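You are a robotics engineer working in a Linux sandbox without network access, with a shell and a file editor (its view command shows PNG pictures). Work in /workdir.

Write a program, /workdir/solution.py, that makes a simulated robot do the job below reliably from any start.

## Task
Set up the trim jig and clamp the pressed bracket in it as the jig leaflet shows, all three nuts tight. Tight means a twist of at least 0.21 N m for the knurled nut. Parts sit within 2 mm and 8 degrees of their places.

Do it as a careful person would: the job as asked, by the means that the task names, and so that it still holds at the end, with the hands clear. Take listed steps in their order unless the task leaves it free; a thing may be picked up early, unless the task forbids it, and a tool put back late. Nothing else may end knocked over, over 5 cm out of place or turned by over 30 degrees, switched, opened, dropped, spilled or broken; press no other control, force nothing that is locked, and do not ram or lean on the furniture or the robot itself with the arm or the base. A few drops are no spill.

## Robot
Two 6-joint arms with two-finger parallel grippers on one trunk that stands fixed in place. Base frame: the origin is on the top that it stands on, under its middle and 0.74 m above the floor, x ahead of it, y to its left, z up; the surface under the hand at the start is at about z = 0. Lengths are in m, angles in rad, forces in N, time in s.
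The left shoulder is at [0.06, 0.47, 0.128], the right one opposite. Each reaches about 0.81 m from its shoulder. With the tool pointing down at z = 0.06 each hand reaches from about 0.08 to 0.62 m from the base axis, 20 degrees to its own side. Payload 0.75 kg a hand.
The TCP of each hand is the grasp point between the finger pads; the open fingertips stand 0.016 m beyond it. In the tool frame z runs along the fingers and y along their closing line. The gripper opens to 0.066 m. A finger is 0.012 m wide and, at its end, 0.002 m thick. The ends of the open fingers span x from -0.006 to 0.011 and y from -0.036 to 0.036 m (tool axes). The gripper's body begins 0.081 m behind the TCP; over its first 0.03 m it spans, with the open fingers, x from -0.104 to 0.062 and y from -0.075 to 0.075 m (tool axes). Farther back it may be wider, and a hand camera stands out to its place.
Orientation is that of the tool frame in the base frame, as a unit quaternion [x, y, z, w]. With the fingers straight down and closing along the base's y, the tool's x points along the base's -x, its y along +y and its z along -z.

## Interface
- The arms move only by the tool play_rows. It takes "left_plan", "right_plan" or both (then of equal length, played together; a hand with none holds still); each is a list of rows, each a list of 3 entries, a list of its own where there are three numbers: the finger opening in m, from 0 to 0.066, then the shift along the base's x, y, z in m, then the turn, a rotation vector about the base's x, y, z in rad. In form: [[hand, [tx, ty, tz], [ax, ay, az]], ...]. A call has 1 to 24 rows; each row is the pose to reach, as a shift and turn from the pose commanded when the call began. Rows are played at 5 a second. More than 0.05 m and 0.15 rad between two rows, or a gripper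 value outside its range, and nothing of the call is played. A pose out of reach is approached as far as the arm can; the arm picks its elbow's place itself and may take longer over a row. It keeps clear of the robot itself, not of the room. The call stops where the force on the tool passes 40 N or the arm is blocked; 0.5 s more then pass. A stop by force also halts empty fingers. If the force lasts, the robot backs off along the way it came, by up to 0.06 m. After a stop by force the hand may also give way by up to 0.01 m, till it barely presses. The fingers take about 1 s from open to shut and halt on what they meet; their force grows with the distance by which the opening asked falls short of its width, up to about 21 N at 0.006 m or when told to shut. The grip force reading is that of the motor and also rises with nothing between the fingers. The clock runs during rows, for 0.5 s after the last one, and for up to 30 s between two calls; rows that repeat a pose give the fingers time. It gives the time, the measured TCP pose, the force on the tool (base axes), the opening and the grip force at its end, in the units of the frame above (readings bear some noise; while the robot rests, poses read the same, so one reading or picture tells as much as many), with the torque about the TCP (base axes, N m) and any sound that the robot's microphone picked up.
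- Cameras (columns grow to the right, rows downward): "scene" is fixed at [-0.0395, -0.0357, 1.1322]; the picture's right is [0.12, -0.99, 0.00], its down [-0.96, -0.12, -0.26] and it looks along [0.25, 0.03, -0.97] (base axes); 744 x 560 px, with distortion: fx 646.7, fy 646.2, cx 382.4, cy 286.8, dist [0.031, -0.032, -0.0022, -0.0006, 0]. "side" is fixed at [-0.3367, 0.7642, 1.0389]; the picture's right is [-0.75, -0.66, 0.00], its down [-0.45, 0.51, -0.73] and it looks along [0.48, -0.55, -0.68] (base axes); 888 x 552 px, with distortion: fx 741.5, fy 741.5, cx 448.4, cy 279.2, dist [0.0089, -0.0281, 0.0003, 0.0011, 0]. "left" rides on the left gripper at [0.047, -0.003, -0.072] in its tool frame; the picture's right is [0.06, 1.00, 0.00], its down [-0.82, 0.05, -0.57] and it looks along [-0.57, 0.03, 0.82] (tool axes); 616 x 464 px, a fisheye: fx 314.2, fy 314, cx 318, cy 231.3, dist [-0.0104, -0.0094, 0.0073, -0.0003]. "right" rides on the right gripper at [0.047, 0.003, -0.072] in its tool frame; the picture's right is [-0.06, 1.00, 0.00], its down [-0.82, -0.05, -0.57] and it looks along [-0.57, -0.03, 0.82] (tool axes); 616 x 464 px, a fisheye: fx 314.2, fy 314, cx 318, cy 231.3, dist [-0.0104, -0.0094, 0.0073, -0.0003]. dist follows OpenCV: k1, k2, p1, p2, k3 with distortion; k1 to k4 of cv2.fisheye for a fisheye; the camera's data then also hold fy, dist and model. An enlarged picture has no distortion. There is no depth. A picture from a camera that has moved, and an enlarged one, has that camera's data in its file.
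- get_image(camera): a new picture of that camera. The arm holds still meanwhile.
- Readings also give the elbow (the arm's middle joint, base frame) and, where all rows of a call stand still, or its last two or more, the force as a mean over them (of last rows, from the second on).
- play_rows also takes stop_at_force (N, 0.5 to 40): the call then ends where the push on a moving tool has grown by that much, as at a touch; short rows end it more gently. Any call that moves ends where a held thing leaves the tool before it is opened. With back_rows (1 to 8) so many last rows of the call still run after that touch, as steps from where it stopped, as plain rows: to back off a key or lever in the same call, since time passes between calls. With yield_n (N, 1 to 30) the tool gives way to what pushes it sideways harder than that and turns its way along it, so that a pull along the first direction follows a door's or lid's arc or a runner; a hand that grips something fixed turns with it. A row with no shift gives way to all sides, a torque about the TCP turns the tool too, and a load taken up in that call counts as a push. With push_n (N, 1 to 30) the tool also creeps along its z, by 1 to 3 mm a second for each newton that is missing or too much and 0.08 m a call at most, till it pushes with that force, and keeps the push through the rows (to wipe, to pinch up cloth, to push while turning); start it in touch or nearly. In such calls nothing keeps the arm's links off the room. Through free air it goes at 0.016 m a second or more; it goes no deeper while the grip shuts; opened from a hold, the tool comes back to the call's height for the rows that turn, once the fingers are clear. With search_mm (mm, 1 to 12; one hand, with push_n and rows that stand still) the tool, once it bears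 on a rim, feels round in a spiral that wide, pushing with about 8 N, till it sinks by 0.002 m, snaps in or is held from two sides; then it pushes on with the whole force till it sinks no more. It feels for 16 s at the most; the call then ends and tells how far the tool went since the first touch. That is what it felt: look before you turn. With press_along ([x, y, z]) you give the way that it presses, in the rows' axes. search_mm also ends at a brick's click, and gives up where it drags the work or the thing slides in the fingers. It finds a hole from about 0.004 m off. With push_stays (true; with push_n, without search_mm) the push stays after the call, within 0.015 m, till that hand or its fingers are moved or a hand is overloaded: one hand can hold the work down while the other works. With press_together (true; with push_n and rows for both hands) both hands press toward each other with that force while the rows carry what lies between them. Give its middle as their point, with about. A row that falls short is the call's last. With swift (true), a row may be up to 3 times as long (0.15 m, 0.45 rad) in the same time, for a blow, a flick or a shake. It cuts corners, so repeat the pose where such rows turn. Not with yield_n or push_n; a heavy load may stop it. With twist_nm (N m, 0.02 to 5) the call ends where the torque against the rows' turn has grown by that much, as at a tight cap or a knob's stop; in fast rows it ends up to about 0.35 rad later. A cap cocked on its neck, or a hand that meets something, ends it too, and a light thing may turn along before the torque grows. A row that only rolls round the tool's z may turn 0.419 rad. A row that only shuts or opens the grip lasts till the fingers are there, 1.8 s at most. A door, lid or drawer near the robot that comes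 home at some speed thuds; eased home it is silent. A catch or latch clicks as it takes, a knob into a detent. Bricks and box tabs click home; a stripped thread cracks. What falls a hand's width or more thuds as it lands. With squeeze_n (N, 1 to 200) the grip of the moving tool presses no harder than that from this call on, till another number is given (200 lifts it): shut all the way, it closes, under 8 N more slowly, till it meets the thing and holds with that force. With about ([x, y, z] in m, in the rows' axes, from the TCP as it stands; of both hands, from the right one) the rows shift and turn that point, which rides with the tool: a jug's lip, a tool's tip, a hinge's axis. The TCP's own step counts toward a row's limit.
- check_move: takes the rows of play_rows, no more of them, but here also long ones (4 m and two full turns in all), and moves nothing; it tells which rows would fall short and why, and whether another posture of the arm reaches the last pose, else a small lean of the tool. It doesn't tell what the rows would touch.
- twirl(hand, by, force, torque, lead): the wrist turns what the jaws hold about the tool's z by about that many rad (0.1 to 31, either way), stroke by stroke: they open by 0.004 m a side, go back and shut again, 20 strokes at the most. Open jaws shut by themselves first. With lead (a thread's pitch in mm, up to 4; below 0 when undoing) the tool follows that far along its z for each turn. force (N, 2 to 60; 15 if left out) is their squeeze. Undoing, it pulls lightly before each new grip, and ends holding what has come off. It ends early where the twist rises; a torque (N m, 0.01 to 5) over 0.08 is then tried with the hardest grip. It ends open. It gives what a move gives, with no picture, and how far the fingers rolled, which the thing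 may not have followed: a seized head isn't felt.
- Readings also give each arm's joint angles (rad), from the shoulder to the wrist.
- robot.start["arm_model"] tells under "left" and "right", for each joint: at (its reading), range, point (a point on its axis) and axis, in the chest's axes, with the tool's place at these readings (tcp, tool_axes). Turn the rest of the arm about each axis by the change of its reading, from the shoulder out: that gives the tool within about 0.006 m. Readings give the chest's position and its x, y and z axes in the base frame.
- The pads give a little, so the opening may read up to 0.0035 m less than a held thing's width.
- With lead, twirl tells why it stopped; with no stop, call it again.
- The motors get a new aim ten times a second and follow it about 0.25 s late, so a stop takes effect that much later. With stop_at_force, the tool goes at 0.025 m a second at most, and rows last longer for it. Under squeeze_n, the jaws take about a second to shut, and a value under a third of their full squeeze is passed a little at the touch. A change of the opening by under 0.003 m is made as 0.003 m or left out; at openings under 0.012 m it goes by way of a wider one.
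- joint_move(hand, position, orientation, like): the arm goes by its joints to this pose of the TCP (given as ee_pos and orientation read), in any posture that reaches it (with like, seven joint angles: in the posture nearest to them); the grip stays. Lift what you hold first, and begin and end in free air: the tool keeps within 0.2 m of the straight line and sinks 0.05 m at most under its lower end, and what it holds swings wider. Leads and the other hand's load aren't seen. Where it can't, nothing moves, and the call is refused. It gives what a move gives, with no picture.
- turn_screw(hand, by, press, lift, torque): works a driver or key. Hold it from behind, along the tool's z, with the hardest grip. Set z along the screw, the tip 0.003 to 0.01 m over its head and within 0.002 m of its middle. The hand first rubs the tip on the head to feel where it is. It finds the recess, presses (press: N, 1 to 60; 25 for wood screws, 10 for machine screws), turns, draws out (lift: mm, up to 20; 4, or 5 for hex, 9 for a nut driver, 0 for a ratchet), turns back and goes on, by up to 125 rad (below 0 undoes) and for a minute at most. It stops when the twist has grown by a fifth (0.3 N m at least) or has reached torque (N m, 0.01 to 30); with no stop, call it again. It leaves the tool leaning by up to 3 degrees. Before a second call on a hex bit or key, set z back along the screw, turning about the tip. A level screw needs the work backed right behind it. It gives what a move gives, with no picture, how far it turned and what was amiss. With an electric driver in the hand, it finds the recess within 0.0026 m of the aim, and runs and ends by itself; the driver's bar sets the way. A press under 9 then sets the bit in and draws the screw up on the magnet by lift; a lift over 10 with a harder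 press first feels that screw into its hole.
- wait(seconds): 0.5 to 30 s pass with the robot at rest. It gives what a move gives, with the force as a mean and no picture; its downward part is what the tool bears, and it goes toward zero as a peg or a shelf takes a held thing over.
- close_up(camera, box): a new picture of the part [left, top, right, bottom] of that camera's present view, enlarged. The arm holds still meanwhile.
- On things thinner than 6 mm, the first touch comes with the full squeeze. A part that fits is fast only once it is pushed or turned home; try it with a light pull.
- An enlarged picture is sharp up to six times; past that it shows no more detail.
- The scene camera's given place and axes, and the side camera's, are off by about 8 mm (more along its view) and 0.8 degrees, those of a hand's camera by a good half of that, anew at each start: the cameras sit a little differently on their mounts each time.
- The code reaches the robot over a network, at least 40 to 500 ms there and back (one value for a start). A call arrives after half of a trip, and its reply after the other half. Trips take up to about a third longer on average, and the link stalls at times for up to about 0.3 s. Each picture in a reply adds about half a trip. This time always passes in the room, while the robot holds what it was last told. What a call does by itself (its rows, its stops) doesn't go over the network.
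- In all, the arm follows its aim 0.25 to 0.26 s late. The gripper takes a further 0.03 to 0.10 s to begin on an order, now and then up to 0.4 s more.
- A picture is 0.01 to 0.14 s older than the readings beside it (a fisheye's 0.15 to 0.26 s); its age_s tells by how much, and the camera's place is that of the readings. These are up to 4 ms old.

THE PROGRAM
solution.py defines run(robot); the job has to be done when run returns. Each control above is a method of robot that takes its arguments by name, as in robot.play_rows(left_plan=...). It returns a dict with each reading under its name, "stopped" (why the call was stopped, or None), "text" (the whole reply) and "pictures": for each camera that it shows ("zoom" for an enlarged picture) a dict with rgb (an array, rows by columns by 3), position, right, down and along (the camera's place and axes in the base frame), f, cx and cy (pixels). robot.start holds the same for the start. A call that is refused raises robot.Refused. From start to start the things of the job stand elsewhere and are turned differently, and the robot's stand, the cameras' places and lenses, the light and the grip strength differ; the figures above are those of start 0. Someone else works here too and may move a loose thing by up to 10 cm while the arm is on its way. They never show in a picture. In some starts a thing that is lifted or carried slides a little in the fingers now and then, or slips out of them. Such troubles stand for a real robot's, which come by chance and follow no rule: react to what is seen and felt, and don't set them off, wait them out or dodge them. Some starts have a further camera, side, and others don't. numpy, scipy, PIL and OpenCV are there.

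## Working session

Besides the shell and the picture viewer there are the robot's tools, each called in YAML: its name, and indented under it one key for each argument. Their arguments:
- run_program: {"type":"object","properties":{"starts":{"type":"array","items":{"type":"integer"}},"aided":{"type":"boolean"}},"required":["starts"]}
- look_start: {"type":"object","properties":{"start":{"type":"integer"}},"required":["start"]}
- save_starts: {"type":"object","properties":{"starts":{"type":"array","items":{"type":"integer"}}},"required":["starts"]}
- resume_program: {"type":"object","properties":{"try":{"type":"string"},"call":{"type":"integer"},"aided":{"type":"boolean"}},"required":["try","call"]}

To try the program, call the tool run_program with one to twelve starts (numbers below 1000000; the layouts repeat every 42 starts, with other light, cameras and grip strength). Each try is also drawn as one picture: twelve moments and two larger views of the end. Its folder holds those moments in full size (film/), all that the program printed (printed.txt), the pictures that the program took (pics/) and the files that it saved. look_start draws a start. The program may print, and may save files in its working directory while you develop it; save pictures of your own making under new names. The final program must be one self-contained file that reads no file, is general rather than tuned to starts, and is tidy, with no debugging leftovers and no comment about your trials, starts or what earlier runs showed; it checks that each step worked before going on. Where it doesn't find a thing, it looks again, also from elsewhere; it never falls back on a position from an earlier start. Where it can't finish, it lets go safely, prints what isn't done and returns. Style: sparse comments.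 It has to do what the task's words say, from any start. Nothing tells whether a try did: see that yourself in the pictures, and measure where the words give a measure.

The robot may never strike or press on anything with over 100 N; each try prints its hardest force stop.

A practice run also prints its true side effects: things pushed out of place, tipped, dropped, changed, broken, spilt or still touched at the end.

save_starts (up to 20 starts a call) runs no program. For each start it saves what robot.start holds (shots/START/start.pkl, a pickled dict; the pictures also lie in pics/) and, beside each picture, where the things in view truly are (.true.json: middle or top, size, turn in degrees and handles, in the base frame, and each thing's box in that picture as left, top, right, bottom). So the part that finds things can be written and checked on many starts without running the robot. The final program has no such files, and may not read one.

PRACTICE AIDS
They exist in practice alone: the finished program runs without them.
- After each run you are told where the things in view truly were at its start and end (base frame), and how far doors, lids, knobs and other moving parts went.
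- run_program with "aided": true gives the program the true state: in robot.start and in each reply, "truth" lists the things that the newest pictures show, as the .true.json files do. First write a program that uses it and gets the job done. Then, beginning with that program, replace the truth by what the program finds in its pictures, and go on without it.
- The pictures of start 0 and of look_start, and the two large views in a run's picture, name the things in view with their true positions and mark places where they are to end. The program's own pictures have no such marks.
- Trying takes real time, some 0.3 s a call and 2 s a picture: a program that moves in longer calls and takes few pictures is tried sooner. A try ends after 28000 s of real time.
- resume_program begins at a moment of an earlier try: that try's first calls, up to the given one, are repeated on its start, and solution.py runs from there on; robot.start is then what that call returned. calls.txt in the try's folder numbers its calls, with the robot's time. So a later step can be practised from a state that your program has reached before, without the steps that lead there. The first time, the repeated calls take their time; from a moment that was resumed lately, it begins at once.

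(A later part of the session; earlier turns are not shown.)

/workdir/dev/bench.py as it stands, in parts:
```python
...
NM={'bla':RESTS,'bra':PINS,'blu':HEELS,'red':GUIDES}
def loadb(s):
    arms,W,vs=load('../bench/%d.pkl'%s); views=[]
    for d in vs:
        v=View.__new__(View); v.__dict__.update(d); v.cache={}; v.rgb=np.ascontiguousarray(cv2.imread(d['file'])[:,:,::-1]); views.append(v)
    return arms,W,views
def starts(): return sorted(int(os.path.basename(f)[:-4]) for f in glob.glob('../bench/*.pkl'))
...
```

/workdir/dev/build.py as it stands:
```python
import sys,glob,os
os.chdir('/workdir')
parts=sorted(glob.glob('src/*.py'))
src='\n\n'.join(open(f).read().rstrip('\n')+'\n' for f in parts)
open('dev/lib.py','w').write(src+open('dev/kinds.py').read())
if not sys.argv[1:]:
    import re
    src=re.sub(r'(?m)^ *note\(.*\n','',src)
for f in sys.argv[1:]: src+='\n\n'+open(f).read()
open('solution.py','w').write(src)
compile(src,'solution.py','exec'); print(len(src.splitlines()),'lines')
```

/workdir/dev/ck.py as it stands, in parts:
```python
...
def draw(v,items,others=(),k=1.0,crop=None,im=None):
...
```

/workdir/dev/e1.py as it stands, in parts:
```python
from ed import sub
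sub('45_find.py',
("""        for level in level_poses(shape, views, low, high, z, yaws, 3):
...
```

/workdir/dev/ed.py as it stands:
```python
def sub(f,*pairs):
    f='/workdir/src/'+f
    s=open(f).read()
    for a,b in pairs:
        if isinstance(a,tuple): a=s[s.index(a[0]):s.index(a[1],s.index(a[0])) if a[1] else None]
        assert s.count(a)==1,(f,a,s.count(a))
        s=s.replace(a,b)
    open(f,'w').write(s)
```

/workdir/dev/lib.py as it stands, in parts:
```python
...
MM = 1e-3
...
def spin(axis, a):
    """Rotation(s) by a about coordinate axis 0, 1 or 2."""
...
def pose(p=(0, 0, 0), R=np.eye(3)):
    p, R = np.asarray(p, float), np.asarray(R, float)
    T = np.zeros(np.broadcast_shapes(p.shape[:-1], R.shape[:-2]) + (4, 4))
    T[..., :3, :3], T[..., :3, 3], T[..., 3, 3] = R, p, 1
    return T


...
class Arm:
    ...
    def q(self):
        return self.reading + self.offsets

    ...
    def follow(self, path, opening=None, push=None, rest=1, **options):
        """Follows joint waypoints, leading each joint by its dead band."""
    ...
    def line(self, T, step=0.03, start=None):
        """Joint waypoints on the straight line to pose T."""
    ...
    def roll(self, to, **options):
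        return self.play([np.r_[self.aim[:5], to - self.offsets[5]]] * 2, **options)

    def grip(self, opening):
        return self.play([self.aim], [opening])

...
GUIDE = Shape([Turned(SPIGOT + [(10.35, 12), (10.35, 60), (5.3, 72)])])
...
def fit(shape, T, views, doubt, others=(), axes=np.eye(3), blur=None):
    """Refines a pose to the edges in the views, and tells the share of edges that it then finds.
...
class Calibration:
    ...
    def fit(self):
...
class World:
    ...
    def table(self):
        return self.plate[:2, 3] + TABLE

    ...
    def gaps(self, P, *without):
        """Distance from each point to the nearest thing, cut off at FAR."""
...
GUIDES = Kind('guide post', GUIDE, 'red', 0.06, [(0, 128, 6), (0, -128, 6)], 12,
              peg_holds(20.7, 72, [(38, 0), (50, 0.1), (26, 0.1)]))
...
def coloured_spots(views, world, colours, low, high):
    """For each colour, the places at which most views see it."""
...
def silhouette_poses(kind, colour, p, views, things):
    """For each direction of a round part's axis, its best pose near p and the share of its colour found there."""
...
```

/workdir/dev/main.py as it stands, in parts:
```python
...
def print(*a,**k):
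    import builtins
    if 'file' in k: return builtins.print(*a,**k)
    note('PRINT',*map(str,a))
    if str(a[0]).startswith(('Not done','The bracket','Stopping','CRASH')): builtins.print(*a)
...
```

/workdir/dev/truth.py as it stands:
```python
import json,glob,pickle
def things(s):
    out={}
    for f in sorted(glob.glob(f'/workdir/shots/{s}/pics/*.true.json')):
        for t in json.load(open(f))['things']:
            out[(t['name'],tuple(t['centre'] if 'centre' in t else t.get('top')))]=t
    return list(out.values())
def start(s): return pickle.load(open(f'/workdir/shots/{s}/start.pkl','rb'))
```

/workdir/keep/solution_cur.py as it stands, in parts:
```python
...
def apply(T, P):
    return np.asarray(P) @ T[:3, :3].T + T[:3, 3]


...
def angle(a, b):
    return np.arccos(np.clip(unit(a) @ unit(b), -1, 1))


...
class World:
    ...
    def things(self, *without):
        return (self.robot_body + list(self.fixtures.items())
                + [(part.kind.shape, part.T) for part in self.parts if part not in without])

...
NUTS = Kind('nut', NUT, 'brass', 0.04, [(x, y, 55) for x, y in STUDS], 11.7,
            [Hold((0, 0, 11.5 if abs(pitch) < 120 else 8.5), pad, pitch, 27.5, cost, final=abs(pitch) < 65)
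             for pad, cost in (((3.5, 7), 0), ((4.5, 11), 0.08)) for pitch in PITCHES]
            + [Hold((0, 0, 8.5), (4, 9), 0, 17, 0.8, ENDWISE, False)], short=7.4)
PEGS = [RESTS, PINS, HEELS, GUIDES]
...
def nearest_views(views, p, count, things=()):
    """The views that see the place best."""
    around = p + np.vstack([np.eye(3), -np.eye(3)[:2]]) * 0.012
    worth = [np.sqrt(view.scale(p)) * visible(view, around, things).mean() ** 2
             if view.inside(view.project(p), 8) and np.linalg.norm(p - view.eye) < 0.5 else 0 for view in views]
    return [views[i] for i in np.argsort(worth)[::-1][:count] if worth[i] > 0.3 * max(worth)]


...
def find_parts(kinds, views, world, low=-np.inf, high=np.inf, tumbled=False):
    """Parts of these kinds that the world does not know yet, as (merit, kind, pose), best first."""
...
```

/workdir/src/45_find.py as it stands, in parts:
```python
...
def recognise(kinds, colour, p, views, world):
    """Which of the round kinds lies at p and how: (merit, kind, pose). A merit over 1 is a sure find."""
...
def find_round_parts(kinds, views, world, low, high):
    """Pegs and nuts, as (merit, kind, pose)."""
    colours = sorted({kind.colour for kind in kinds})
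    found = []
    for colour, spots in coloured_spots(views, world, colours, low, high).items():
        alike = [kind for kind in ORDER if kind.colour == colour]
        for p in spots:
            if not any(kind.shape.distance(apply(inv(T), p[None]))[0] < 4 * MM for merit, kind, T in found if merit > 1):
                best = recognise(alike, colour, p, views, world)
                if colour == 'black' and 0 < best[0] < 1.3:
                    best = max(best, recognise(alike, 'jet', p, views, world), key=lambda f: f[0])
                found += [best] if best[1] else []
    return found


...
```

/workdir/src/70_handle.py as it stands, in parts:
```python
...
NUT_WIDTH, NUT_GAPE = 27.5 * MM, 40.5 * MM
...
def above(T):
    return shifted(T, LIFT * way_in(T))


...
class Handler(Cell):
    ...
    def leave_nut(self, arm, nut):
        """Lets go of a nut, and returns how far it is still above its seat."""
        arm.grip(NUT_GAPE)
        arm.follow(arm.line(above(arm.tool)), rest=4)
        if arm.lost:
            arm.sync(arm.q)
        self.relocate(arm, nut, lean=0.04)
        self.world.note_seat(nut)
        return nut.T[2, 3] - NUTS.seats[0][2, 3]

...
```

```bash
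cd /workdir; cat > solution.py <<'E'
import numpy as np
def show(t, r):
    print(t, r.get('stopped'), np.round(r['right_ee_pos'], 4), 'F', np.round(r['right_ft_force'], 1), 'T', r['right_wrist_torque'], 'w', r['right_grip_width'], r['right_finger_force'], np.round(r['right_joint angles'], 3))
def run(robot):
    show('start', robot.start)
    show('back', robot.play_rows(right_plan=[[0.0, [0, 0, 0], [0, 0, 0.03]]] * 2))
    show('open', robot.play_rows(right_plan=[[0.0405, [0, 0, 0], [0, 0, 0]]]))
    robot.close_up(camera='right', box=[200, 130, 440, 370])
    show('up', robot.play_rows(right_plan=[[0.0405, [0, 0, z], [0, 0, 0]] for z in (0.005, 0.025, 0.05, 0.05)]))
E
cat /tmp/all_0 /tmp/all_1
```

```text
49 | ghost 0.91 nuts 1.42 1.41 1.40
56 h1.22 | ghost 0.94 nuts 1.26 1.23 1.17
75 g1.28 h1.26 h1.24 l1.23 l1.20 h1.20 | ghost 0.93 nuts 1.38 1.34 1.34
108 | ghost 0.94 nuts 1.38 1.34 1.27
118 h1.27 h1.26 l1.26 l1.21 | ghost 0.90 nuts 1.42 1.34 1.11
130 h1.29 h1.25 l1.25 | ghost 0.95 nuts 1.37 1.32 1.29
132 h1.28 h1.28 r1.26 h1.25 | ghost 0.89 nuts 1.26 1.25 1.23
137 | ghost 0.97 nuts 1.37 1.34 1.08
139 l1.29 h1.29 h1.29 | ghost 0.93 nuts 1.47 1.41 1.36
142 l1.30 h1.25 l1.21 | ghost 1.00 nuts 1.42 1.39 1.29
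144 l1.26 | ghost 0.89 nuts 1.40 1.39 1.38
147 l1.24 | ghost 0.94 nuts 1.39 1.35 1.35
151 h1.25 l1.21 h1.15 h1.09(t105 TRUE 90) | ghost 0.91 nuts 1.37 1.30 1.29
154 h1.30 h1.28 h1.27 | ghost 0.79 nuts 1.40 1.40 1.38
156 l1.28 | ghost 0.92 nuts 1.45 1.37 1.18
161 h1.28 l1.23 | ghost 0.93 nuts 1.43 1.40 1.32
163 h1.29 h1.27 r1.18 | ghost 0.96 nuts 1.42 1.37 1.35
165 | ghost 0.94 nuts 1.47 1.46 1.41
167 l1.29 h1.28 l1.20 | ghost 0.95 nuts 1.33 1.31 1.21
171 | ghost 0.99 nuts 1.46 1.42 1.20
176 h1.26 l1.17 | ghost 0.91 nuts 1.32 1.28 1.27
211 | ghost 0.97 nuts 1.37 1.35 1.19
213 h1.27 h1.26 h1.26 g1.22 l1.22 l1.20 | ghost 0.91 nuts 1.37 1.35 1.19
215 h1.29 | ghost 0.99 nuts 1.37 1.34 1.32
217 h1.29 l1.28 l1.26 h1.21 | ghost 0.96 nuts 1.39 1.37 1.36
219 h1.30 h1.30 l1.25 l1.15 | ghost 0.93 nuts 1.44 1.30 1.26
221 h1.28 | ghost 0.89 nuts 1.46 1.40 1.13
rss 320
52 h1.29 h1.27 h1.24 l1.18 | ghost 0.96 nuts 1.41 1.38 1.36
64 h1.29 h1.28 g1.28 l1.27 l1.24 | ghost 0.97 nuts 1.37 1.33 1.28
106 l1.29 l1.28 | ghost 0.94 nuts 1.38 1.38 1.20
111 h1.25 r1.22 l1.13 h1.01(t17 TRUE 0) | ghost 0.89 nuts 1.39 1.33 1.32
128 l1.29 | ghost 0.83 nuts 1.45 1.44 1.43
131 l1.28 h1.22 | ghost 1.00 nuts 1.36 1.34 1.32
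135 | ghost 0.95 nuts 1.34 1.21 1.19
138 | ghost 0.94 nuts 1.36 1.22 1.22
141 | ghost 0.97 nuts 1.41 1.34 1.29
143 | ghost 0.96 nuts 1.36 1.35 1.34
146 l1.29 | ghost 0.85 nuts 1.43 1.35 1.26
149 r1.29 h1.26 h1.26 h1.24 l1.21 l1.12 | ghost 0.91 nuts 1.39 1.38 1.24
152 h1.27 l1.26 l1.18 | ghost 0.78 nuts 1.33 1.33 1.31
155 h1.27 l1.23 l1.23 h1.22 h1.17 | ghost 1.34 nuts 1.42 1.36 1.25
158 l1.30 h1.29 | ghost 0.97 nuts 1.37 1.36 1.34
162 h1.30 | ghost 0.99 nuts 1.37 1.35 1.26
164 h1.23 l1.20 | ghost 0.91 nuts 1.31 1.31 1.28
166 l1.22 g1.13 | ghost 1.00 nuts 1.41 1.36 1.29
169 | ghost 0.80 nuts 1.43 1.41 1.23
173 h1.30 l1.30 h1.28 h1.25 | ghost 0.98 nuts 1.31 1.31 1.23
210 g1.38(t180 TRUE 0) | ghost 0.90 nuts 1.44 1.35 1.31
212 | ghost 0.86 nuts 1.42 1.38 1.34
214 | ghost 0.92 nuts 1.42 1.36 1.34
216 r1.30 | ghost 0.93 nuts 1.36 1.36 1.31
218 l1.21 | ghost 0.88 nuts 1.34 1.31 1.27
220 | ghost 0.94 nuts 1.28 1.26 1.23
rss 321
```

resume_program:
  try: "045_start214"
  call: 640

```text
start 214: the program ran to its end; ended at 1348 s after 4 calls; force stops 0; side effects: none; picture: runs/051_start214/film.png
truly, at the start (base frame, m): black rest button middle [0.099, 0.128, 0.016], turned 41.0 degrees; black rest button middle [0.474, -0.023, 0.016], turned -45.0 degrees; black rest button middle [0.386, 0.362, 0.016], turned -110.0 degrees; brass locating pin middle [0.204, 0.013, 0.023], turned 47.0 degrees; brass locating pin middle [0.547, 0.237, 0.023], turned 130.0 degrees; red guide post middle [0.152, 0.008, 0.036], turned 111.0 degrees; red guide post middle [0.487, 0.256, 0.036], turned 57.0 degrees; blue heel post middle [0.239, 0.331, 0.02], turned -147.0 degrees; blue heel post middle [0.493, 0.089, 0.011], turned -90.0 degrees; blue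 heel post middle [0.5, 0.187, 0.011], turned -87.0 degrees; pressed seat bracket middle [0.433, -0.483, 0.015], turned -12.0 degrees; clamp strap middle [0.404, -0.272, 0.02], turned -88.0 degrees; thick washer middle [0.322, -0.274, 0.017], turned -89.0 degrees; clamp strap middle [0.405, -0.318, 0.02], turned -89.0 degrees; thick washer middle [0.323, -0.32, 0.017], turned -89.0 degrees; clamp strap middle [0.406, -0.364, 0.02], turned -89.0 degrees
truly, at the end (base frame, m): black rest button middle [0.303, -0.146, 0.022], turned -93.0 degrees; black rest button middle [0.303, 0.046, 0.022], turned -110.0 degrees; brass locating pin middle [0.367, -0.146, 0.029], turned -163.0 degrees; brass locating pin middle [0.367, 0.046, 0.029], turned 100.0 degrees; red guide post middle [0.335, 0.078, 0.042], turned 111.0 degrees; red guide post middle [0.335, -0.178, 0.042], turned -18.0 degrees; blue heel post middle [0.239, 0.046, 0.026], turned -147.0 degrees; blue heel post middle [0.431, -0.05, 0.026], turned -33.0 degrees; blue heel post middle [0.239, -0.146, 0.026], turned 179.0 degrees; pressed seat bracket middle [0.335, -0.05, 0.052], turned -90.0 degrees; clamp strap middle [0.268, -0.146, 0.045], turned -90.0 degrees; thick washer middle [0.399, -0.05, 0.052], turned 105.0 degrees; clamp strap middle [0.401, -0.05, 0.045], turned 90.0 degrees; thick washer middle [0.271, 0.046, 0.052], turned -166.0 degrees; clamp strap middle [0.269, 0.047, 0.045], turned -90.0 degrees; thick washer middle [0.271, -0.145, 0.052], turned 105.0 degrees
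start None [ 0.3978 -0.0512  0.0726] F [-0.6 -0.1  1.9] T [0.07, 0.0, 0.16] w 0.0255 32.9 [ 0.841  0.714  0.     1.009  0.138  1.422 -0.084]
back None [ 0.3978 -0.0512  0.0725] F [2.3 2.6 6.2] T [-0.09, -0.03, -0.22] w 0.0255 32.8 [ 0.841  0.714  0.     1.009  0.14   1.422 -0.086]
open None [ 0.403  -0.0552  0.0723] F [ 2.2 -3.2  2.7] T [0.09, -0.13, -0.05] w 0.04 0.0 [ 0.829  0.714  0.     1.011  0.136  1.421 -0.098]
up None [ 0.3974 -0.0538  0.0991] F [-0.9  0.  -2.2] T [0.05, -0.13, -0.02] w 0.0405 0.1 [ 0.838  0.738  0.     0.878  0.141  1.58  -0.073]
```

```bash
cd /workdir; cp keep/solution_cur.py solution.py; cat > dev/t20.py <<'E'
from bench import *
s=int(sys.argv[1]); kinds=[k for k in PEGS+[NUTS] if k.name[0] in sys.argv[2]]
arms,W,views=loadb(s)
F=find_parts(kinds,views,W)
for x in truth.things(s):
    if NM.get(x['name'][:3]) in kinds: print(x['name'],x['centre'],x['tilt'])
rows=[]
for m,k,T in F:
    if m<1: continue
    p=apply(T,k.shape.middle); print('%.2f'%m,k.name,p*1000,np.degrees(angle(T[:3,2],Z)))
    vs=nearest_views(views,p,6,W.things())
    row=[draw(v,[(k.shape,T)],W.things(),2,(p,80)) for v in vs]
    row+=[np.zeros_like(row[0])]*(6-len(row)); rows.append(np.hstack(row))
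cv2.imwrite('../v/t20_%d.png'%s,np.vstack(rows))
E
cd dev; python3 t20.py 210 g & python3 t20.py 155 rlhg; wait
```

```text
red guide post [0.073, 0.16, 0.036] 0
red guide post [0.47, 0.097, 0.036] 0
1.47 guide post [471.66 101.19  36.12] 0.0
1.38 guide post [ 74.55 161.22  36.  ] 180.0
black rest button [0.307, 0.349, 0.016] 0
black rest button [0.569, 0.329, 0.016] 0
black rest button [0.143, 0.007, 0.016] 0
brass locating pin [0.539, 0.235, 0.023] 0
brass locating pin [0.518, 0.382, 0.023] 0
red guide post [0.466, 0.107, 0.036] 0
blue heel post [0.174, 0.062, 0.02] 0
blue heel post [0.102, 0.136, 0.02] 0
blue heel post [0.261, 0.327, 0.02] 0
1.45 rest button [303.2  348.98  16.14] 0.0
1.42 nut [ 212.71 -214.57    8.51] 0.0
1.41 rest button [141.34   5.78  16.11] 0.0
1.39 rest button [565.72 331.41  16.04] 0.0
1.36 nut [ 185.74 -270.73    8.55] 0.0
1.36 guide post [463.72 108.49  36.05] 0.0
1.34 guide post [470.93   3.11  36.12] 0.0
1.27 heel post [171.25  61.1   19.98] 0.0
1.25 nut [ 463.68 -161.48   13.31] 52.48000062499979
1.23 locating pin [514.09 384.37  23.05] 0.0
1.23 locating pin [535.89 237.21  23.05] 0.0
1.22 heel post [ 99.22 134.09  20.01] 0.0
1.17 heel post [256.41 326.68  20.09] 0.0
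```

View /workdir/v/t20_210.png

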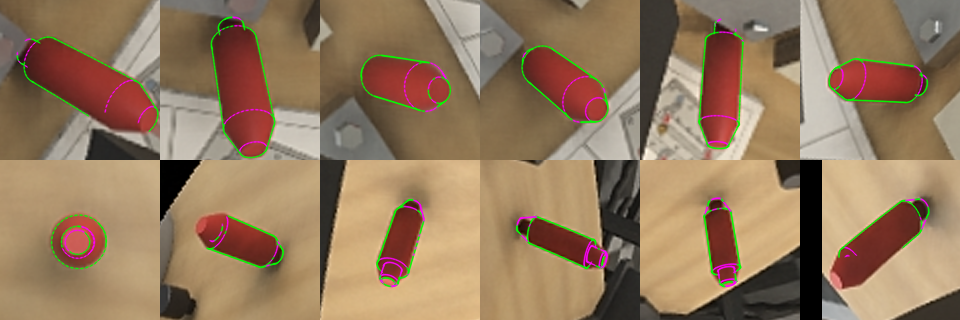

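```bash
cd /workdir; cat src/15_shapes.py | sed -n 95,167p; cat src/25_fit.py
```

```text
class Shape:
    """Solids, each at its pose, and further edges such as those of holes."""

    def __init__(self, solids, marks=(), marks_only=False):
        self.solids = [s if isinstance(s, tuple) else (s, np.eye(4)) for s in solids]
        self.outlined = [] if marks_only else self.solids
        self.marks = np.vstack([np.zeros((0, 6)), *marks])
        corners = np.vstack([apply(T, np.array(np.meshgrid(*solid.box.T)).reshape(3, -1).T)
                             for solid, T in self.solids])
        self.box = np.array([corners.min(0), corners.max(0)])
        self.middle, self.radius = self.box.mean(0), np.linalg.norm(self.box[1] - self.box[0]) / 2

    def distance(self, P, far=0.025):
        """Signed distance, cut off at far."""
        gap = np.full(P.shape[:-1], far)
        for solid, T in self.solids:
            Q = apply(inv(T), P)
            near = ((Q > solid.box[0] - far) & (Q < solid.box[1] + far)).all(-1)
            if near.any():
                gap[near] = np.minimum(gap[near], solid.distance(Q[near]))
        return gap

    def edges(self, eye):
        return np.vstack([self.marks] + [moved(T, solid.edges(apply(inv(T), eye))) for solid, T in self.outlined])


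def at(x, y, z=0.0):
    return pose(np.array([x, y, z]) * MM)


SPIGOT = [(4.4, 0), (5.9, 1.5), (5.9, 12)]
REST = Shape([Turned(SPIGOT + [(11, 12), (11, 31), (10, 32)])])
PIN = Shape([Turned(SPIGOT + [(11, 12), (11, 32), (4.4, 32), (4.4, 37.4), (1.2, 46)])])
HEEL = Shape([Turned(SPIGOT + [(11, 12), (11, 34.8), (3, 34.8), (3, 38.6), (1.8, 40)])])
GUIDE = Shape([Turned(SPIGOT + [(10.35, 12), (10.35, 60), (5.3, 72)])])
NUT = Shape([Turned([(9, 0), (9, 6), (14, 6), (14, 17)])], [circle(0, 0, z, 4.2) for z in (0, 17)])
WASHER = Shape([Turned([(12, 0), (12, 4)])], [circle(0, 0, z, 5.2) for z in (0, 4)])
STRAP = Shape([Slab([(-42, -12), (22, -12), (38, -6), (38, 6), (22, 12), (-42, 12)], 0.5, 9.5, 3)],
              [circle(x, 0, z, r) for x, r in ((0, 5.35), (-32, 4.7)) for z in (0, 10)])
ON_EDGE = pose((0, 5 * MM, 12 * MM), spin(0, np.pi / 2))
STRAP_ON_EDGE = Shape([(STRAP.solids[0][0], ON_EDGE)])
HAT = [(-46, 0), (46, 0), (46, 3), (20, 3), (18.5, 29.2), (-18.5, 29.2), (-20, 3), (-46, 3)]
PIN_HOLES = Shape([(Slab(HAT, -116, 116, 7), pose(R=spin(0, np.pi / 2)))], [circle(32, y, 3.1, 4.9) for y in (-96, 96)], True)
BRACKET = Shape(PIN_HOLES.solids, [PIN_HOLES.marks] + [circle(0, y, 29.3, 7.5) for y in (-70, 0, 70)])
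STUD = Turned([(3.2, 18), (3.2, 30), (3.9, 31), (3.9, 65.5), (2.6, 66.7)])
BOLT = Turned([(7, 18), (7, 23)])

PLATE_TOP = 18 * MM
HOLES = [(x, y) for x in (-96, -32, 32, 96) for y in (-96, -48, 0, 48, 96)] + [(0, 128), (0, -128)]
STUDS = [(64, 0), (-64, 96), (-64, -96)]
PLATE_HOLES = np.array([(x, y, 18) for x, y in HOLES]) * MM
PLATE = Shape([Slab(oblong(115, 150), 0, 18, 12, [(x, y, 6.3) for x, y in HOLES])] + [(STUD, at(*s)) for s in STUDS]
              + [(BOLT, at(*b)) for b in oblong(102, 138)], [circle(x, y, 18, 6.3, 16) for x, y in HOLES])

RACK_HOLES = [(x, y) for x in (-81, -27, 27, 81) for y in (-54, 0, 54)]
RACK = Shape([Slab(oblong(106, 78), 0, 19, 10, [(x, y, 6.5) for x, y in RACK_HOLES])],
             [circle(x, y, 19, 6.5, 16) for x, y in RACK_HOLES])
PEDESTAL, SPIKE = Turned([(8, 4), (8, 15), (3.3, 15), (3.3, 19)]), Turned([(8, 4), (8, 14), (3.3, 14), (3.3, 22)])
RAIL = Slab(oblong(4, 58), 4, 15, 8)
TRAY = Shape([Slab(oblong(105, 65), 0, 4, 6), (RAIL, at(35, 0)), (RAIL, at(75, 0))]
             + [(solid, at(x, y)) for solid, x in ((PEDESTAL, -27), (SPIKE, -83)) for y in (-46, 0, 46)])
TRAY_PLACES = [(shape, at(x, y, 15)) for shape, x in ((STRAP, 57), (WASHER, -27)) for y in (-46, 0, 46)]
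FULL_TRAY = Shape(TRAY.solids + [(shape.solids[0][0], T) for shape, T in TRAY_PLACES])
LEAFLET, LEAFLET_RANGE = (Shape([(Slab([(x, 2), (x + 142, 262), (185, 2)], -y, y), pose(R=spin(0, np.pi / 2)))])
                          for x, y in ((0, 211), (-30, 300)))
LEAFLET_FOOT = Shape(LEAFLET.solids, [stroke((0, -140, 2), (0, 140, 2), 10)], True)
LEAFLET_RIM = Shape(LEAFLET.solids, [stroke((0, y, 2), (142, y, 262), 10) for y in (-211, 211)] + [LEAFLET_FOOT.marks], True)
MAST = Shape([Turned([(50, 0), (50, 115)]), (Turned([(32, 0), (32, 500)]), pose((-0.004, 0, 0.09), spin(1, -0.33)))])
SHOULDER = Shape([Turned([(108, 0), (108, 14), (78, 14), (78, 80), (62, 80), (62, 160)]),
                  (Slab(oblong(70, 55), 0, 65, 50), at(-140, 0))])
SHOULDER_GUARD = Shape([(Slab(oblong(153, 99), 0, 77, 50), at(-49, 0)), Turned([(68, 0), (68, 165)])])
# ---------------------------------------------------------------- fitting shapes to pictures

FINGER = np.array([(-85, -30, 33, 6, 28), (-45, -25, 29, 6, 28), (-20, -16, 18, 2.5, 17),
                   (0, -6, 13, 0, 7.5), (16, 0, 9.5, 0, 2.2)]) * MM


def in_fingers(P, width, margin):
    """Whether points in the tool frame lie in a finger. FINGER rows: z, x from, x to, inner and outer face."""
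    x0, x1, y0, y1 = (np.interp(P[..., 2], FINGER[:, 0], column) for column in FINGER.T[1:])
    y = np.abs(P[..., 1]) - width / 2
    return ((P[..., 0] > x0 - margin) & (P[..., 0] < x1 + margin) & (y > y0 - margin / 3) & (y < y1 + margin)
            & (P[..., 2] < FINGER[-1, 0] + margin))


def visible(view, P, things):
    """Whether the view sees the points past its own fingers and past the things (shape, pose)."""
    way = unit(view.eye - P)
    seen = view.inside(view.project(P), 4)
    if view.arm:
        out = np.minimum(np.arange(0.02, 0.125, 0.003), np.linalg.norm(view.eye - P, axis=1)[:, None])
        seen &= ~in_fingers(apply(inv(view.tool), view.eye - out[..., None] * way[:, None]), view.width, 1.5 * MM).any(1)
    steps = np.r_[0.7, 1.4, 2.2, 3.2, 4.5, np.arange(6, 30, 2.0), np.arange(30, 110, 4.0)] * MM
    for shape, T in things:
        d = apply(T, shape.middle) - P
        near = seen & (np.linalg.norm(np.cross(d, way), axis=1) < shape.radius) & ((d * way).sum(1) > -shape.radius)
        if near.any():
            rays = P[near, None] + steps[:, None] * way[near, None]
            seen[near] = shape.distance(apply(inv(T), rays), 0.0).min(1) > -0.12 * MM
    return seen


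class Probes:
    """Short lines across a shape's edges in one view, with the edge strength found along each."""

    def __init__(self, view, shape, T, reach, others=()):
        edges = shape.edges(apply(inv(T), view.eye))
        world = moved(T, edges)
        along = view.project(world[:, :3] + 0.5 * MM * world[:, 3:]) - view.project(world[:, :3])
        self.scale = view.f[0] / np.linalg.norm(world[:, :3] - view.eye, axis=1)
        keep = np.linalg.norm(along, axis=1) > 0.12 * MM * self.scale
        keep[keep] = visible(view, world[keep, :3], [(shape, T), *others])
        self.view, self.points, self.scale = view, edges[keep, :3], self.scale[keep]
        self.count = len(self.points)
        if not self.count:
            return
        along = unit(along[keep])
        self.uv, self.normal = view.project(world[keep, :3]), along[:, ::-1] * (1, -1)
        n = int(np.clip(reach * np.median(self.scale), 4, 60))
        self.offsets = np.arange(-n, n + 1.0)
        lines = self.uv[:, None] + np.arange(-n - 1, n + 2)[:, None] * self.normal[:, None]
        length = np.clip(0.3 * MM * self.scale, 0.7, 3)[:, None, None]
        colour = sum(sample(view.smooth(), lines + k * length * along[:, None]) for k in (-1, 0, 1)) / 3
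        step = np.linalg.norm(colour[:, 2:] - colour[:, :-2], axis=2) * view.inside(lines[:, 1:-1])
        ridge = np.maximum(step - grey_opening(step, (1, 9)) - view.grain(), 0)
        crest = step / np.maximum(grey_dilation(step, (1, 5)), 1e-6)
        self.strength = ridge / (ridge + 3 * view.grain()) * crest ** 4

    def across(self, T):
        return ((self.view.project(apply(T, self.points)) - self.uv) * self.normal).sum(1)

    def pull(self, T, blur):
        """Where the edges lie near the present ones, how sure that is, and the blur in pixels."""
        sigma = np.maximum(blur * self.scale, 0.8)
        gap = self.offsets - self.across(T)[:, None]
        chance = self.strength * np.exp(-0.5 * (gap / sigma[:, None]) ** 2)
        total = chance.sum(1)
        return (chance * gap).sum(1) / np.maximum(total, 1e-9), total / (total + 0.5), sigma

    def support(self, T):
        gap = np.abs(self.offsets - self.across(T)[:, None])
        return (self.strength * (gap < np.maximum(0.25 * MM * self.scale, 1.0)[:, None])).max(1)


def fit(shape, T, views, doubt, others=(), axes=np.eye(3), blur=None):
    """Refines a pose to the edges in the views, and tells the share of edges that it then finds.

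    doubt holds the spread of the given pose: shifts along the axes and turns about them."""
    doubt = np.array(doubt, float)
    middle = apply(T, shape.middle)
    blur = blur or max(doubt[:3].max(), 0.5 * MM)

    def posed(x):
        return pose(middle + axes @ x[:3], turn(axes @ x[3:])) @ pose(-middle) @ T

    x = np.zeros(6)
    for last in (False, False, False, True):
        probes = [p for p in (Probes(view, shape, posed(x), 2.5 * blur, others) for view in views) if p.count]
        if not probes:
            return T, 0.0
        slopes = [np.stack([p.across(posed(x + d)) for d in np.eye(6) * 1e-5], 1) / 1e-5 for p in probes]
        for _ in range(4):
            H, g = np.diag(doubt ** -2.0), -x / doubt ** 2
            for p, J in zip(probes, slopes):
                gap, sure, sigma = p.pull(posed(x), blur)
                weight = sure / sigma ** 2 / 4
                H, g = H + J.T @ (J * weight[:, None]), g + J.T @ (gap * weight)
            x = x + 1.3 * np.linalg.solve(H, g)
            blur = 0.15 * MM if last else max(blur * 0.8, 0.15 * MM)
    return posed(x), np.concatenate([p.support(posed(x)) for p in probes]).mean()


def support(shape, T, views, others=()):
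    probes = [p for p in (Probes(view, shape, T, MM, others) for view in views) if p.count]
    return np.concatenate([p.support(T) for p in probes]).mean() if probes else 0.0
```

```bash
cd /workdir; cat > dev/t21.py <<'E'
from bench import *
s=int(sys.argv[1]); col=sys.argv[2]; q=np.array([float(x) for x in sys.argv[3:5]])*1e-3
arms,W,views=loadb(s)
kinds=[k for k in ORDER if k.colour==col]
for p in coloured_spots(views,W,[col],W.table[0],W.table[1])[col]:
    if np.linalg.norm(p[:2]-q)>0.04: continue
    print('spot',p*1e3)
    things=W.things(); vs=nearest_views(views,p,7,things)
    for k in kinds:
        poses,ev,share=silhouette_poses(k,col,p,vs,things)
        gap=np.array([W.gaps(apply(T,k.skin)).min() for T in poses])
        pr=ev/ev.max()-20*np.maximum(np.abs(gap)-3*MM,0)
        for i in list(np.argsort(-pr)[:4])+[0,len(pr)-1]:
            T,e=fit(k.shape,poses[i],vs[:5],[2*MM]*3+[0.03 if i in (0,len(pr)-1) else .2]*3,things)
            print(k.name,i,'ev %.2f gap %.1f pr %.2f share %.2f edges %.2f'%(ev[i]/ev.max(),gap[i]*1e3,pr[i],share[i],e),apply(poses[i],k.centre)*1e3,np.degrees(angle(poses[i][:3,2],Z)).round(),np.degrees(angle(T[:3,2],Z)).round())
E
cd dev; python3 t21.py 210 red 74 161 & python3 t21.py 111 blue 0 0 >/dev/null; wait; python3 - <<'E'
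import truth
for s in (111,151):
  print([(x['name'][:4],x['centre'],x['tilt']) for x in truth.things(s) if x['name'][:3]=='blu'])
E
```

```text
spot [ 73.82 161.5   19.  ]
guide post 151 ev 1.00 gap -5.3 pr 0.95 share 0.51 edges 0.73 [ 73.82 161.5   29.  ] 180.0 179.0
guide post 0 ev 0.95 gap -8.7 pr 0.84 share 0.49 edges 0.62 [ 73.82 163.5   29.  ] 0.0 1.0
guide post 6 ev 0.88 gap -8.5 pr 0.77 share 0.47 edges 0.63 [ 73.82 161.5   29.  ] 15.0 1.0
guide post 3 ev 0.88 gap -8.5 pr 0.77 share 0.40 edges 0.60 [ 73.82 163.5   29.  ] 15.0 1.0
guide post 0 ev 0.95 gap -8.7 pr 0.84 share 0.49 edges 0.62 [ 73.82 163.5   29.  ] 0.0 1.0
guide post 151 ev 1.00 gap -5.3 pr 0.95 share 0.51 edges 0.73 [ 73.82 161.5   29.  ] 180.0 179.0
[('blue', [0.443, 0.296, 0.02], 0), ('blue', [-0.001, 0.172, 0.02], 0), ('blue', [0.059, 0.34, 0.02], 0)]
[('blue', [0.197, -0.019, 0.02], 0), ('blue', [0.22, 0.34, 0.02], 0), ('blue', [0.199, -0.042, 0.011], 90)]
```

```bash
cd /workdir/dev; cat > e_tmp.py <<'E'
from ed import sub
sub('45_find.py',("""                best = recognise(alike, colour, p, views, world)
                if colour == 'black' and 0 < best[0] < 1.3:
                    best = max(best, recognise(alike, 'jet', p, views, world), key=lambda f: f[0])
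                found += [best] if best[1] else []
""","""                merit, kind, T = recognise(alike, colour, p, views, world)
                if kind:
                    trials, centre = [(merit, kind, T)], apply(T, kind.centre)
                    if merit > 0.95 and np.abs(centre - p).max() > 8 * MM:
                        trials.append(recognise(alike, colour, centre, views, world))
                    if merit < 1.3 and colour == 'black':
                        trials.append(recognise(alike, 'jet', p, views, world))
                    found.append(max(trials, key=lambda f: f[0]))
"""))
sub('70_handle.py',("""        arm.grip(NUT_GAPE)
        arm.follow(arm.line(above(arm.tool)), rest=4)
        if arm.lost:""","""        arm.roll(arm.q[5])
        arm.grip(NUT_GAPE)
        arm.follow(arm.line(above(arm.tool), 0.008), rest=4)
        if arm.lost:"""),('''"""Lets go of a nut, and returns how far it is still above its seat."""''','''"""Unwinds the wrist, lets go of a nut, and returns how far that is still above its seat."""'''))
E
python3 e_tmp.py; cd ..; python3 dev/build.py; cat > dev/t22.py <<'E'
from bench import *
for s in starts()[int(sys.argv[1])::2]:
    arms,W,views=loadb(s); o=[]
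    for m,k,T in find_parts([GUIDES],views,W):
        if m<1: continue
        vs=nearest_views(views,apply(T,k.centre),5,W.things())
        e=[fit(GUIDE,A,vs,[2*MM]*3+[.05]*3,W.things())[1] for A in (T,T@pose((0,0,.072),spin(0,np.pi)))]
        o.append('%.2f t%.0f %.2f/%.2f%s'%(m,np.degrees(angle(T[:3,2],Z)),*e,' !!' if e[0]-e[1]<0.05 else ''))
    print(s,' | '.join(o),flush=True)
E
cd dev; export OMP_NUM_THREADS=1 OPENBLAS_NUM_THREADS=1; python3 t22.py 0 > /tmp/g0 & python3 t22.py 1 > /tmp/g1; wait; sort -n /tmp/g0 /tmp/g1
```

```text
2291 lines
49 1.48 t0 0.73/0.57 | 1.33 t72 0.62/0.63 !!
52 1.47 t0 0.72/0.62 | 1.47 t0 0.68/0.57
56 1.49 t0 0.74/0.59 | 1.42 t0 0.67/0.56
64 1.36 t0 0.61/0.49 | 1.28 t0 0.56/0.45
75 1.37 t0 0.62/0.54 | 1.28 t0 0.55/0.42
106 1.42 t0 0.64/0.55 | 1.31 t0 0.57/0.47
108 1.48 t0 0.72/0.58 | 1.38 t0 0.63/0.52
111 1.35 t0 0.60/0.51 | 1.31 t0 0.57/0.46
118 1.40 t0 0.64/0.55 | 1.32 t73 0.60/0.57 !!
128 1.46 t0 0.71/0.58 | 1.43 t0 0.68/0.56
130 1.44 t0 0.67/0.56 | 1.39 t0 0.62/0.54
131 1.43 t0 0.69/0.54 | 1.36 t0 0.62/0.50
132 1.43 t0 0.69/0.55 | 1.41 t0 0.66/0.56
135 1.45 t0 0.68/0.55 | 1.45 t0 0.71/0.57
137 1.45 t0 0.71/0.63 | 1.44 t0 0.70/0.58
138 1.48 t0 0.74/0.60 | 1.44 t0 0.70/0.59
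139 1.40 t0 0.64/0.54 | 1.38 t0 0.64/0.51
141 1.43 t0 0.68/0.59 | 1.42 t0 0.68/0.58
142 1.39 t0 0.64/0.54 | 1.36 t0 0.61/0.49
143 1.49 t0 0.73/0.62 | 1.46 t0 0.72/0.59
144 1.43 t0 0.68/0.56 | 1.38 t0 0.62/0.49
146 1.53 t0 0.78/0.62 | 1.50 t0 0.75/0.59
147 1.46 t0 0.70/0.56 | 1.44 t0 0.70/0.57
149 1.42 t0 0.66/0.56 | 1.38 t0 0.63/0.50
151 1.37 t0 0.63/0.51 | 1.32 t0 0.56/0.44
152 1.42 t0 0.66/0.55 | 1.31 t90 0.59/0.56 !!
154 1.46 t0 0.70/0.56 | 1.42 t0 0.67/0.57
155 1.36 t0 0.60/0.50 | 1.34 t0 0.59/0.50
156 1.45 t0 0.71/0.56 | 1.45 t0 0.72/0.57
158 1.43 t0 0.68/0.58 | 1.42 t0 0.67/0.57
161 1.39 t0 0.66/0.55 | 1.36 t0 0.62/0.48
162 1.45 t0 0.69/0.57 | 1.41 t0 0.67/0.55
163 1.40 t0 0.65/0.54 | 1.38 t0 0.63/0.51
164 1.42 t0 0.66/0.54 | 1.37 t0 0.61/0.50
165 1.48 t0 0.76/0.60 | 1.46 t0 0.69/0.59
166 1.44 t0 0.69/0.57 | 1.38 t90 0.65/0.55
167 1.42 t0 0.66/0.53 | 1.32 t90 0.62/0.56
169 1.44 t0 0.68/0.58 | 1.42 t0 0.68/0.54
171 1.36 t90 0.65/0.58 | 1.35 t90 0.66/0.56
173 1.43 t0 0.66/0.54 | 1.32 t0 0.56/0.47
176 1.49 t0 0.75/0.61 | 1.42 t0 0.66/0.57
210 1.54 t0 0.76/0.67 | 1.47 t0 0.70/0.59
211 1.46 t0 0.70/0.58 | 1.41 t0 0.67/0.57
212 1.46 t0 0.69/0.57 | 1.41 t0 0.66/0.55
213 1.31 t90 0.59/0.50 | 1.22 t90 0.51/0.45
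214 1.50 t0 0.74/0.59 | 1.46 t0 0.70/0.60
215 1.47 t0 0.70/0.56 | 1.33 t0 0.58/0.49
216 1.52 t0 0.74/0.62 | 1.50 t0 0.74/0.59
217 1.44 t0 0.68/0.56 | 1.31 t72 0.57/0.60 !!
218 1.50 t0 0.74/0.63 | 1.47 t0 0.72/0.59
219 1.45 t0 0.69/0.54 | 1.35 t0 0.61/0.48
220 1.48 t0 0.72/0.60 | 1.43 t0 0.66/0.57
221 1.46 t0 0.72/0.61 | 1.43 t0 0.68/0.56
```

```bash
cd /workdir; cat > dev/t23.py <<'E'
from bench import *
rows=[]
for s in (49,217,118,152):
    arms,W,views=loadb(s)
    for m,k,T in find_parts([GUIDES],views,W):
        if m<1 or T[2,2]>0.9: continue
        p=apply(T,k.shape.middle); vs=nearest_views(views,p,6,W.things()); print(s,p*1e3,T[:3,2],[x for x in truth.things(s) if x['name'][:3]=='red'])
        row=[draw(v,[(k.shape,T)],W.things(),2.5,(p,100)) for v in vs]
        row+=[np.zeros_like(row[0])]*(6-len(row)); rows.append(np.hstack(row))
cv2.imwrite('../v/t23.png',np.vstack(rows))
E
cd dev; python3 t23.py | cut -c1-200
```

```text
49 [482.33  89.57  17.25] [ 0.95 -0.01  0.31] [{'name': 'red guide post', 'centre': [0.291, 0.342, 0.036], 'size': [0.021, 0.021, 0.072], 'yaw': -62.0, 'tilt': 0, 'foot_top_z': [0.0, 0.072], 'box': [4
217 [480.6   89.17  17.95] [ 0.95 -0.01  0.31] [{'name': 'red guide post', 'centre': [0.291, 0.342, 0.036], 'size': [0.021, 0.021, 0.072], 'yaw': -62.0, 'tilt': 0, 'foot_top_z': [0.0, 0.072], 'box': [
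118 [ 483.57 -204.62   17.09] [0.96 0.01 0.29] [{'name': 'red guide post', 'centre': [0.555, 0.071, 0.036], 'size': [0.021, 0.021, 0.072], 'yaw': 175.0, 'tilt': 0, 'foot_top_z': [0.0, 0.072], 'box': [
152 [355.5  133.53  29.25] [-0.03  1.   -0.  ] [{'name': 'red guide post', 'centre': [0.498, 0.324, 0.036], 'size': [0.021, 0.021, 0.072], 'yaw': -136.0, 'tilt': 0, 'foot_top_z': [0.0, 0.072], 'box': 
```

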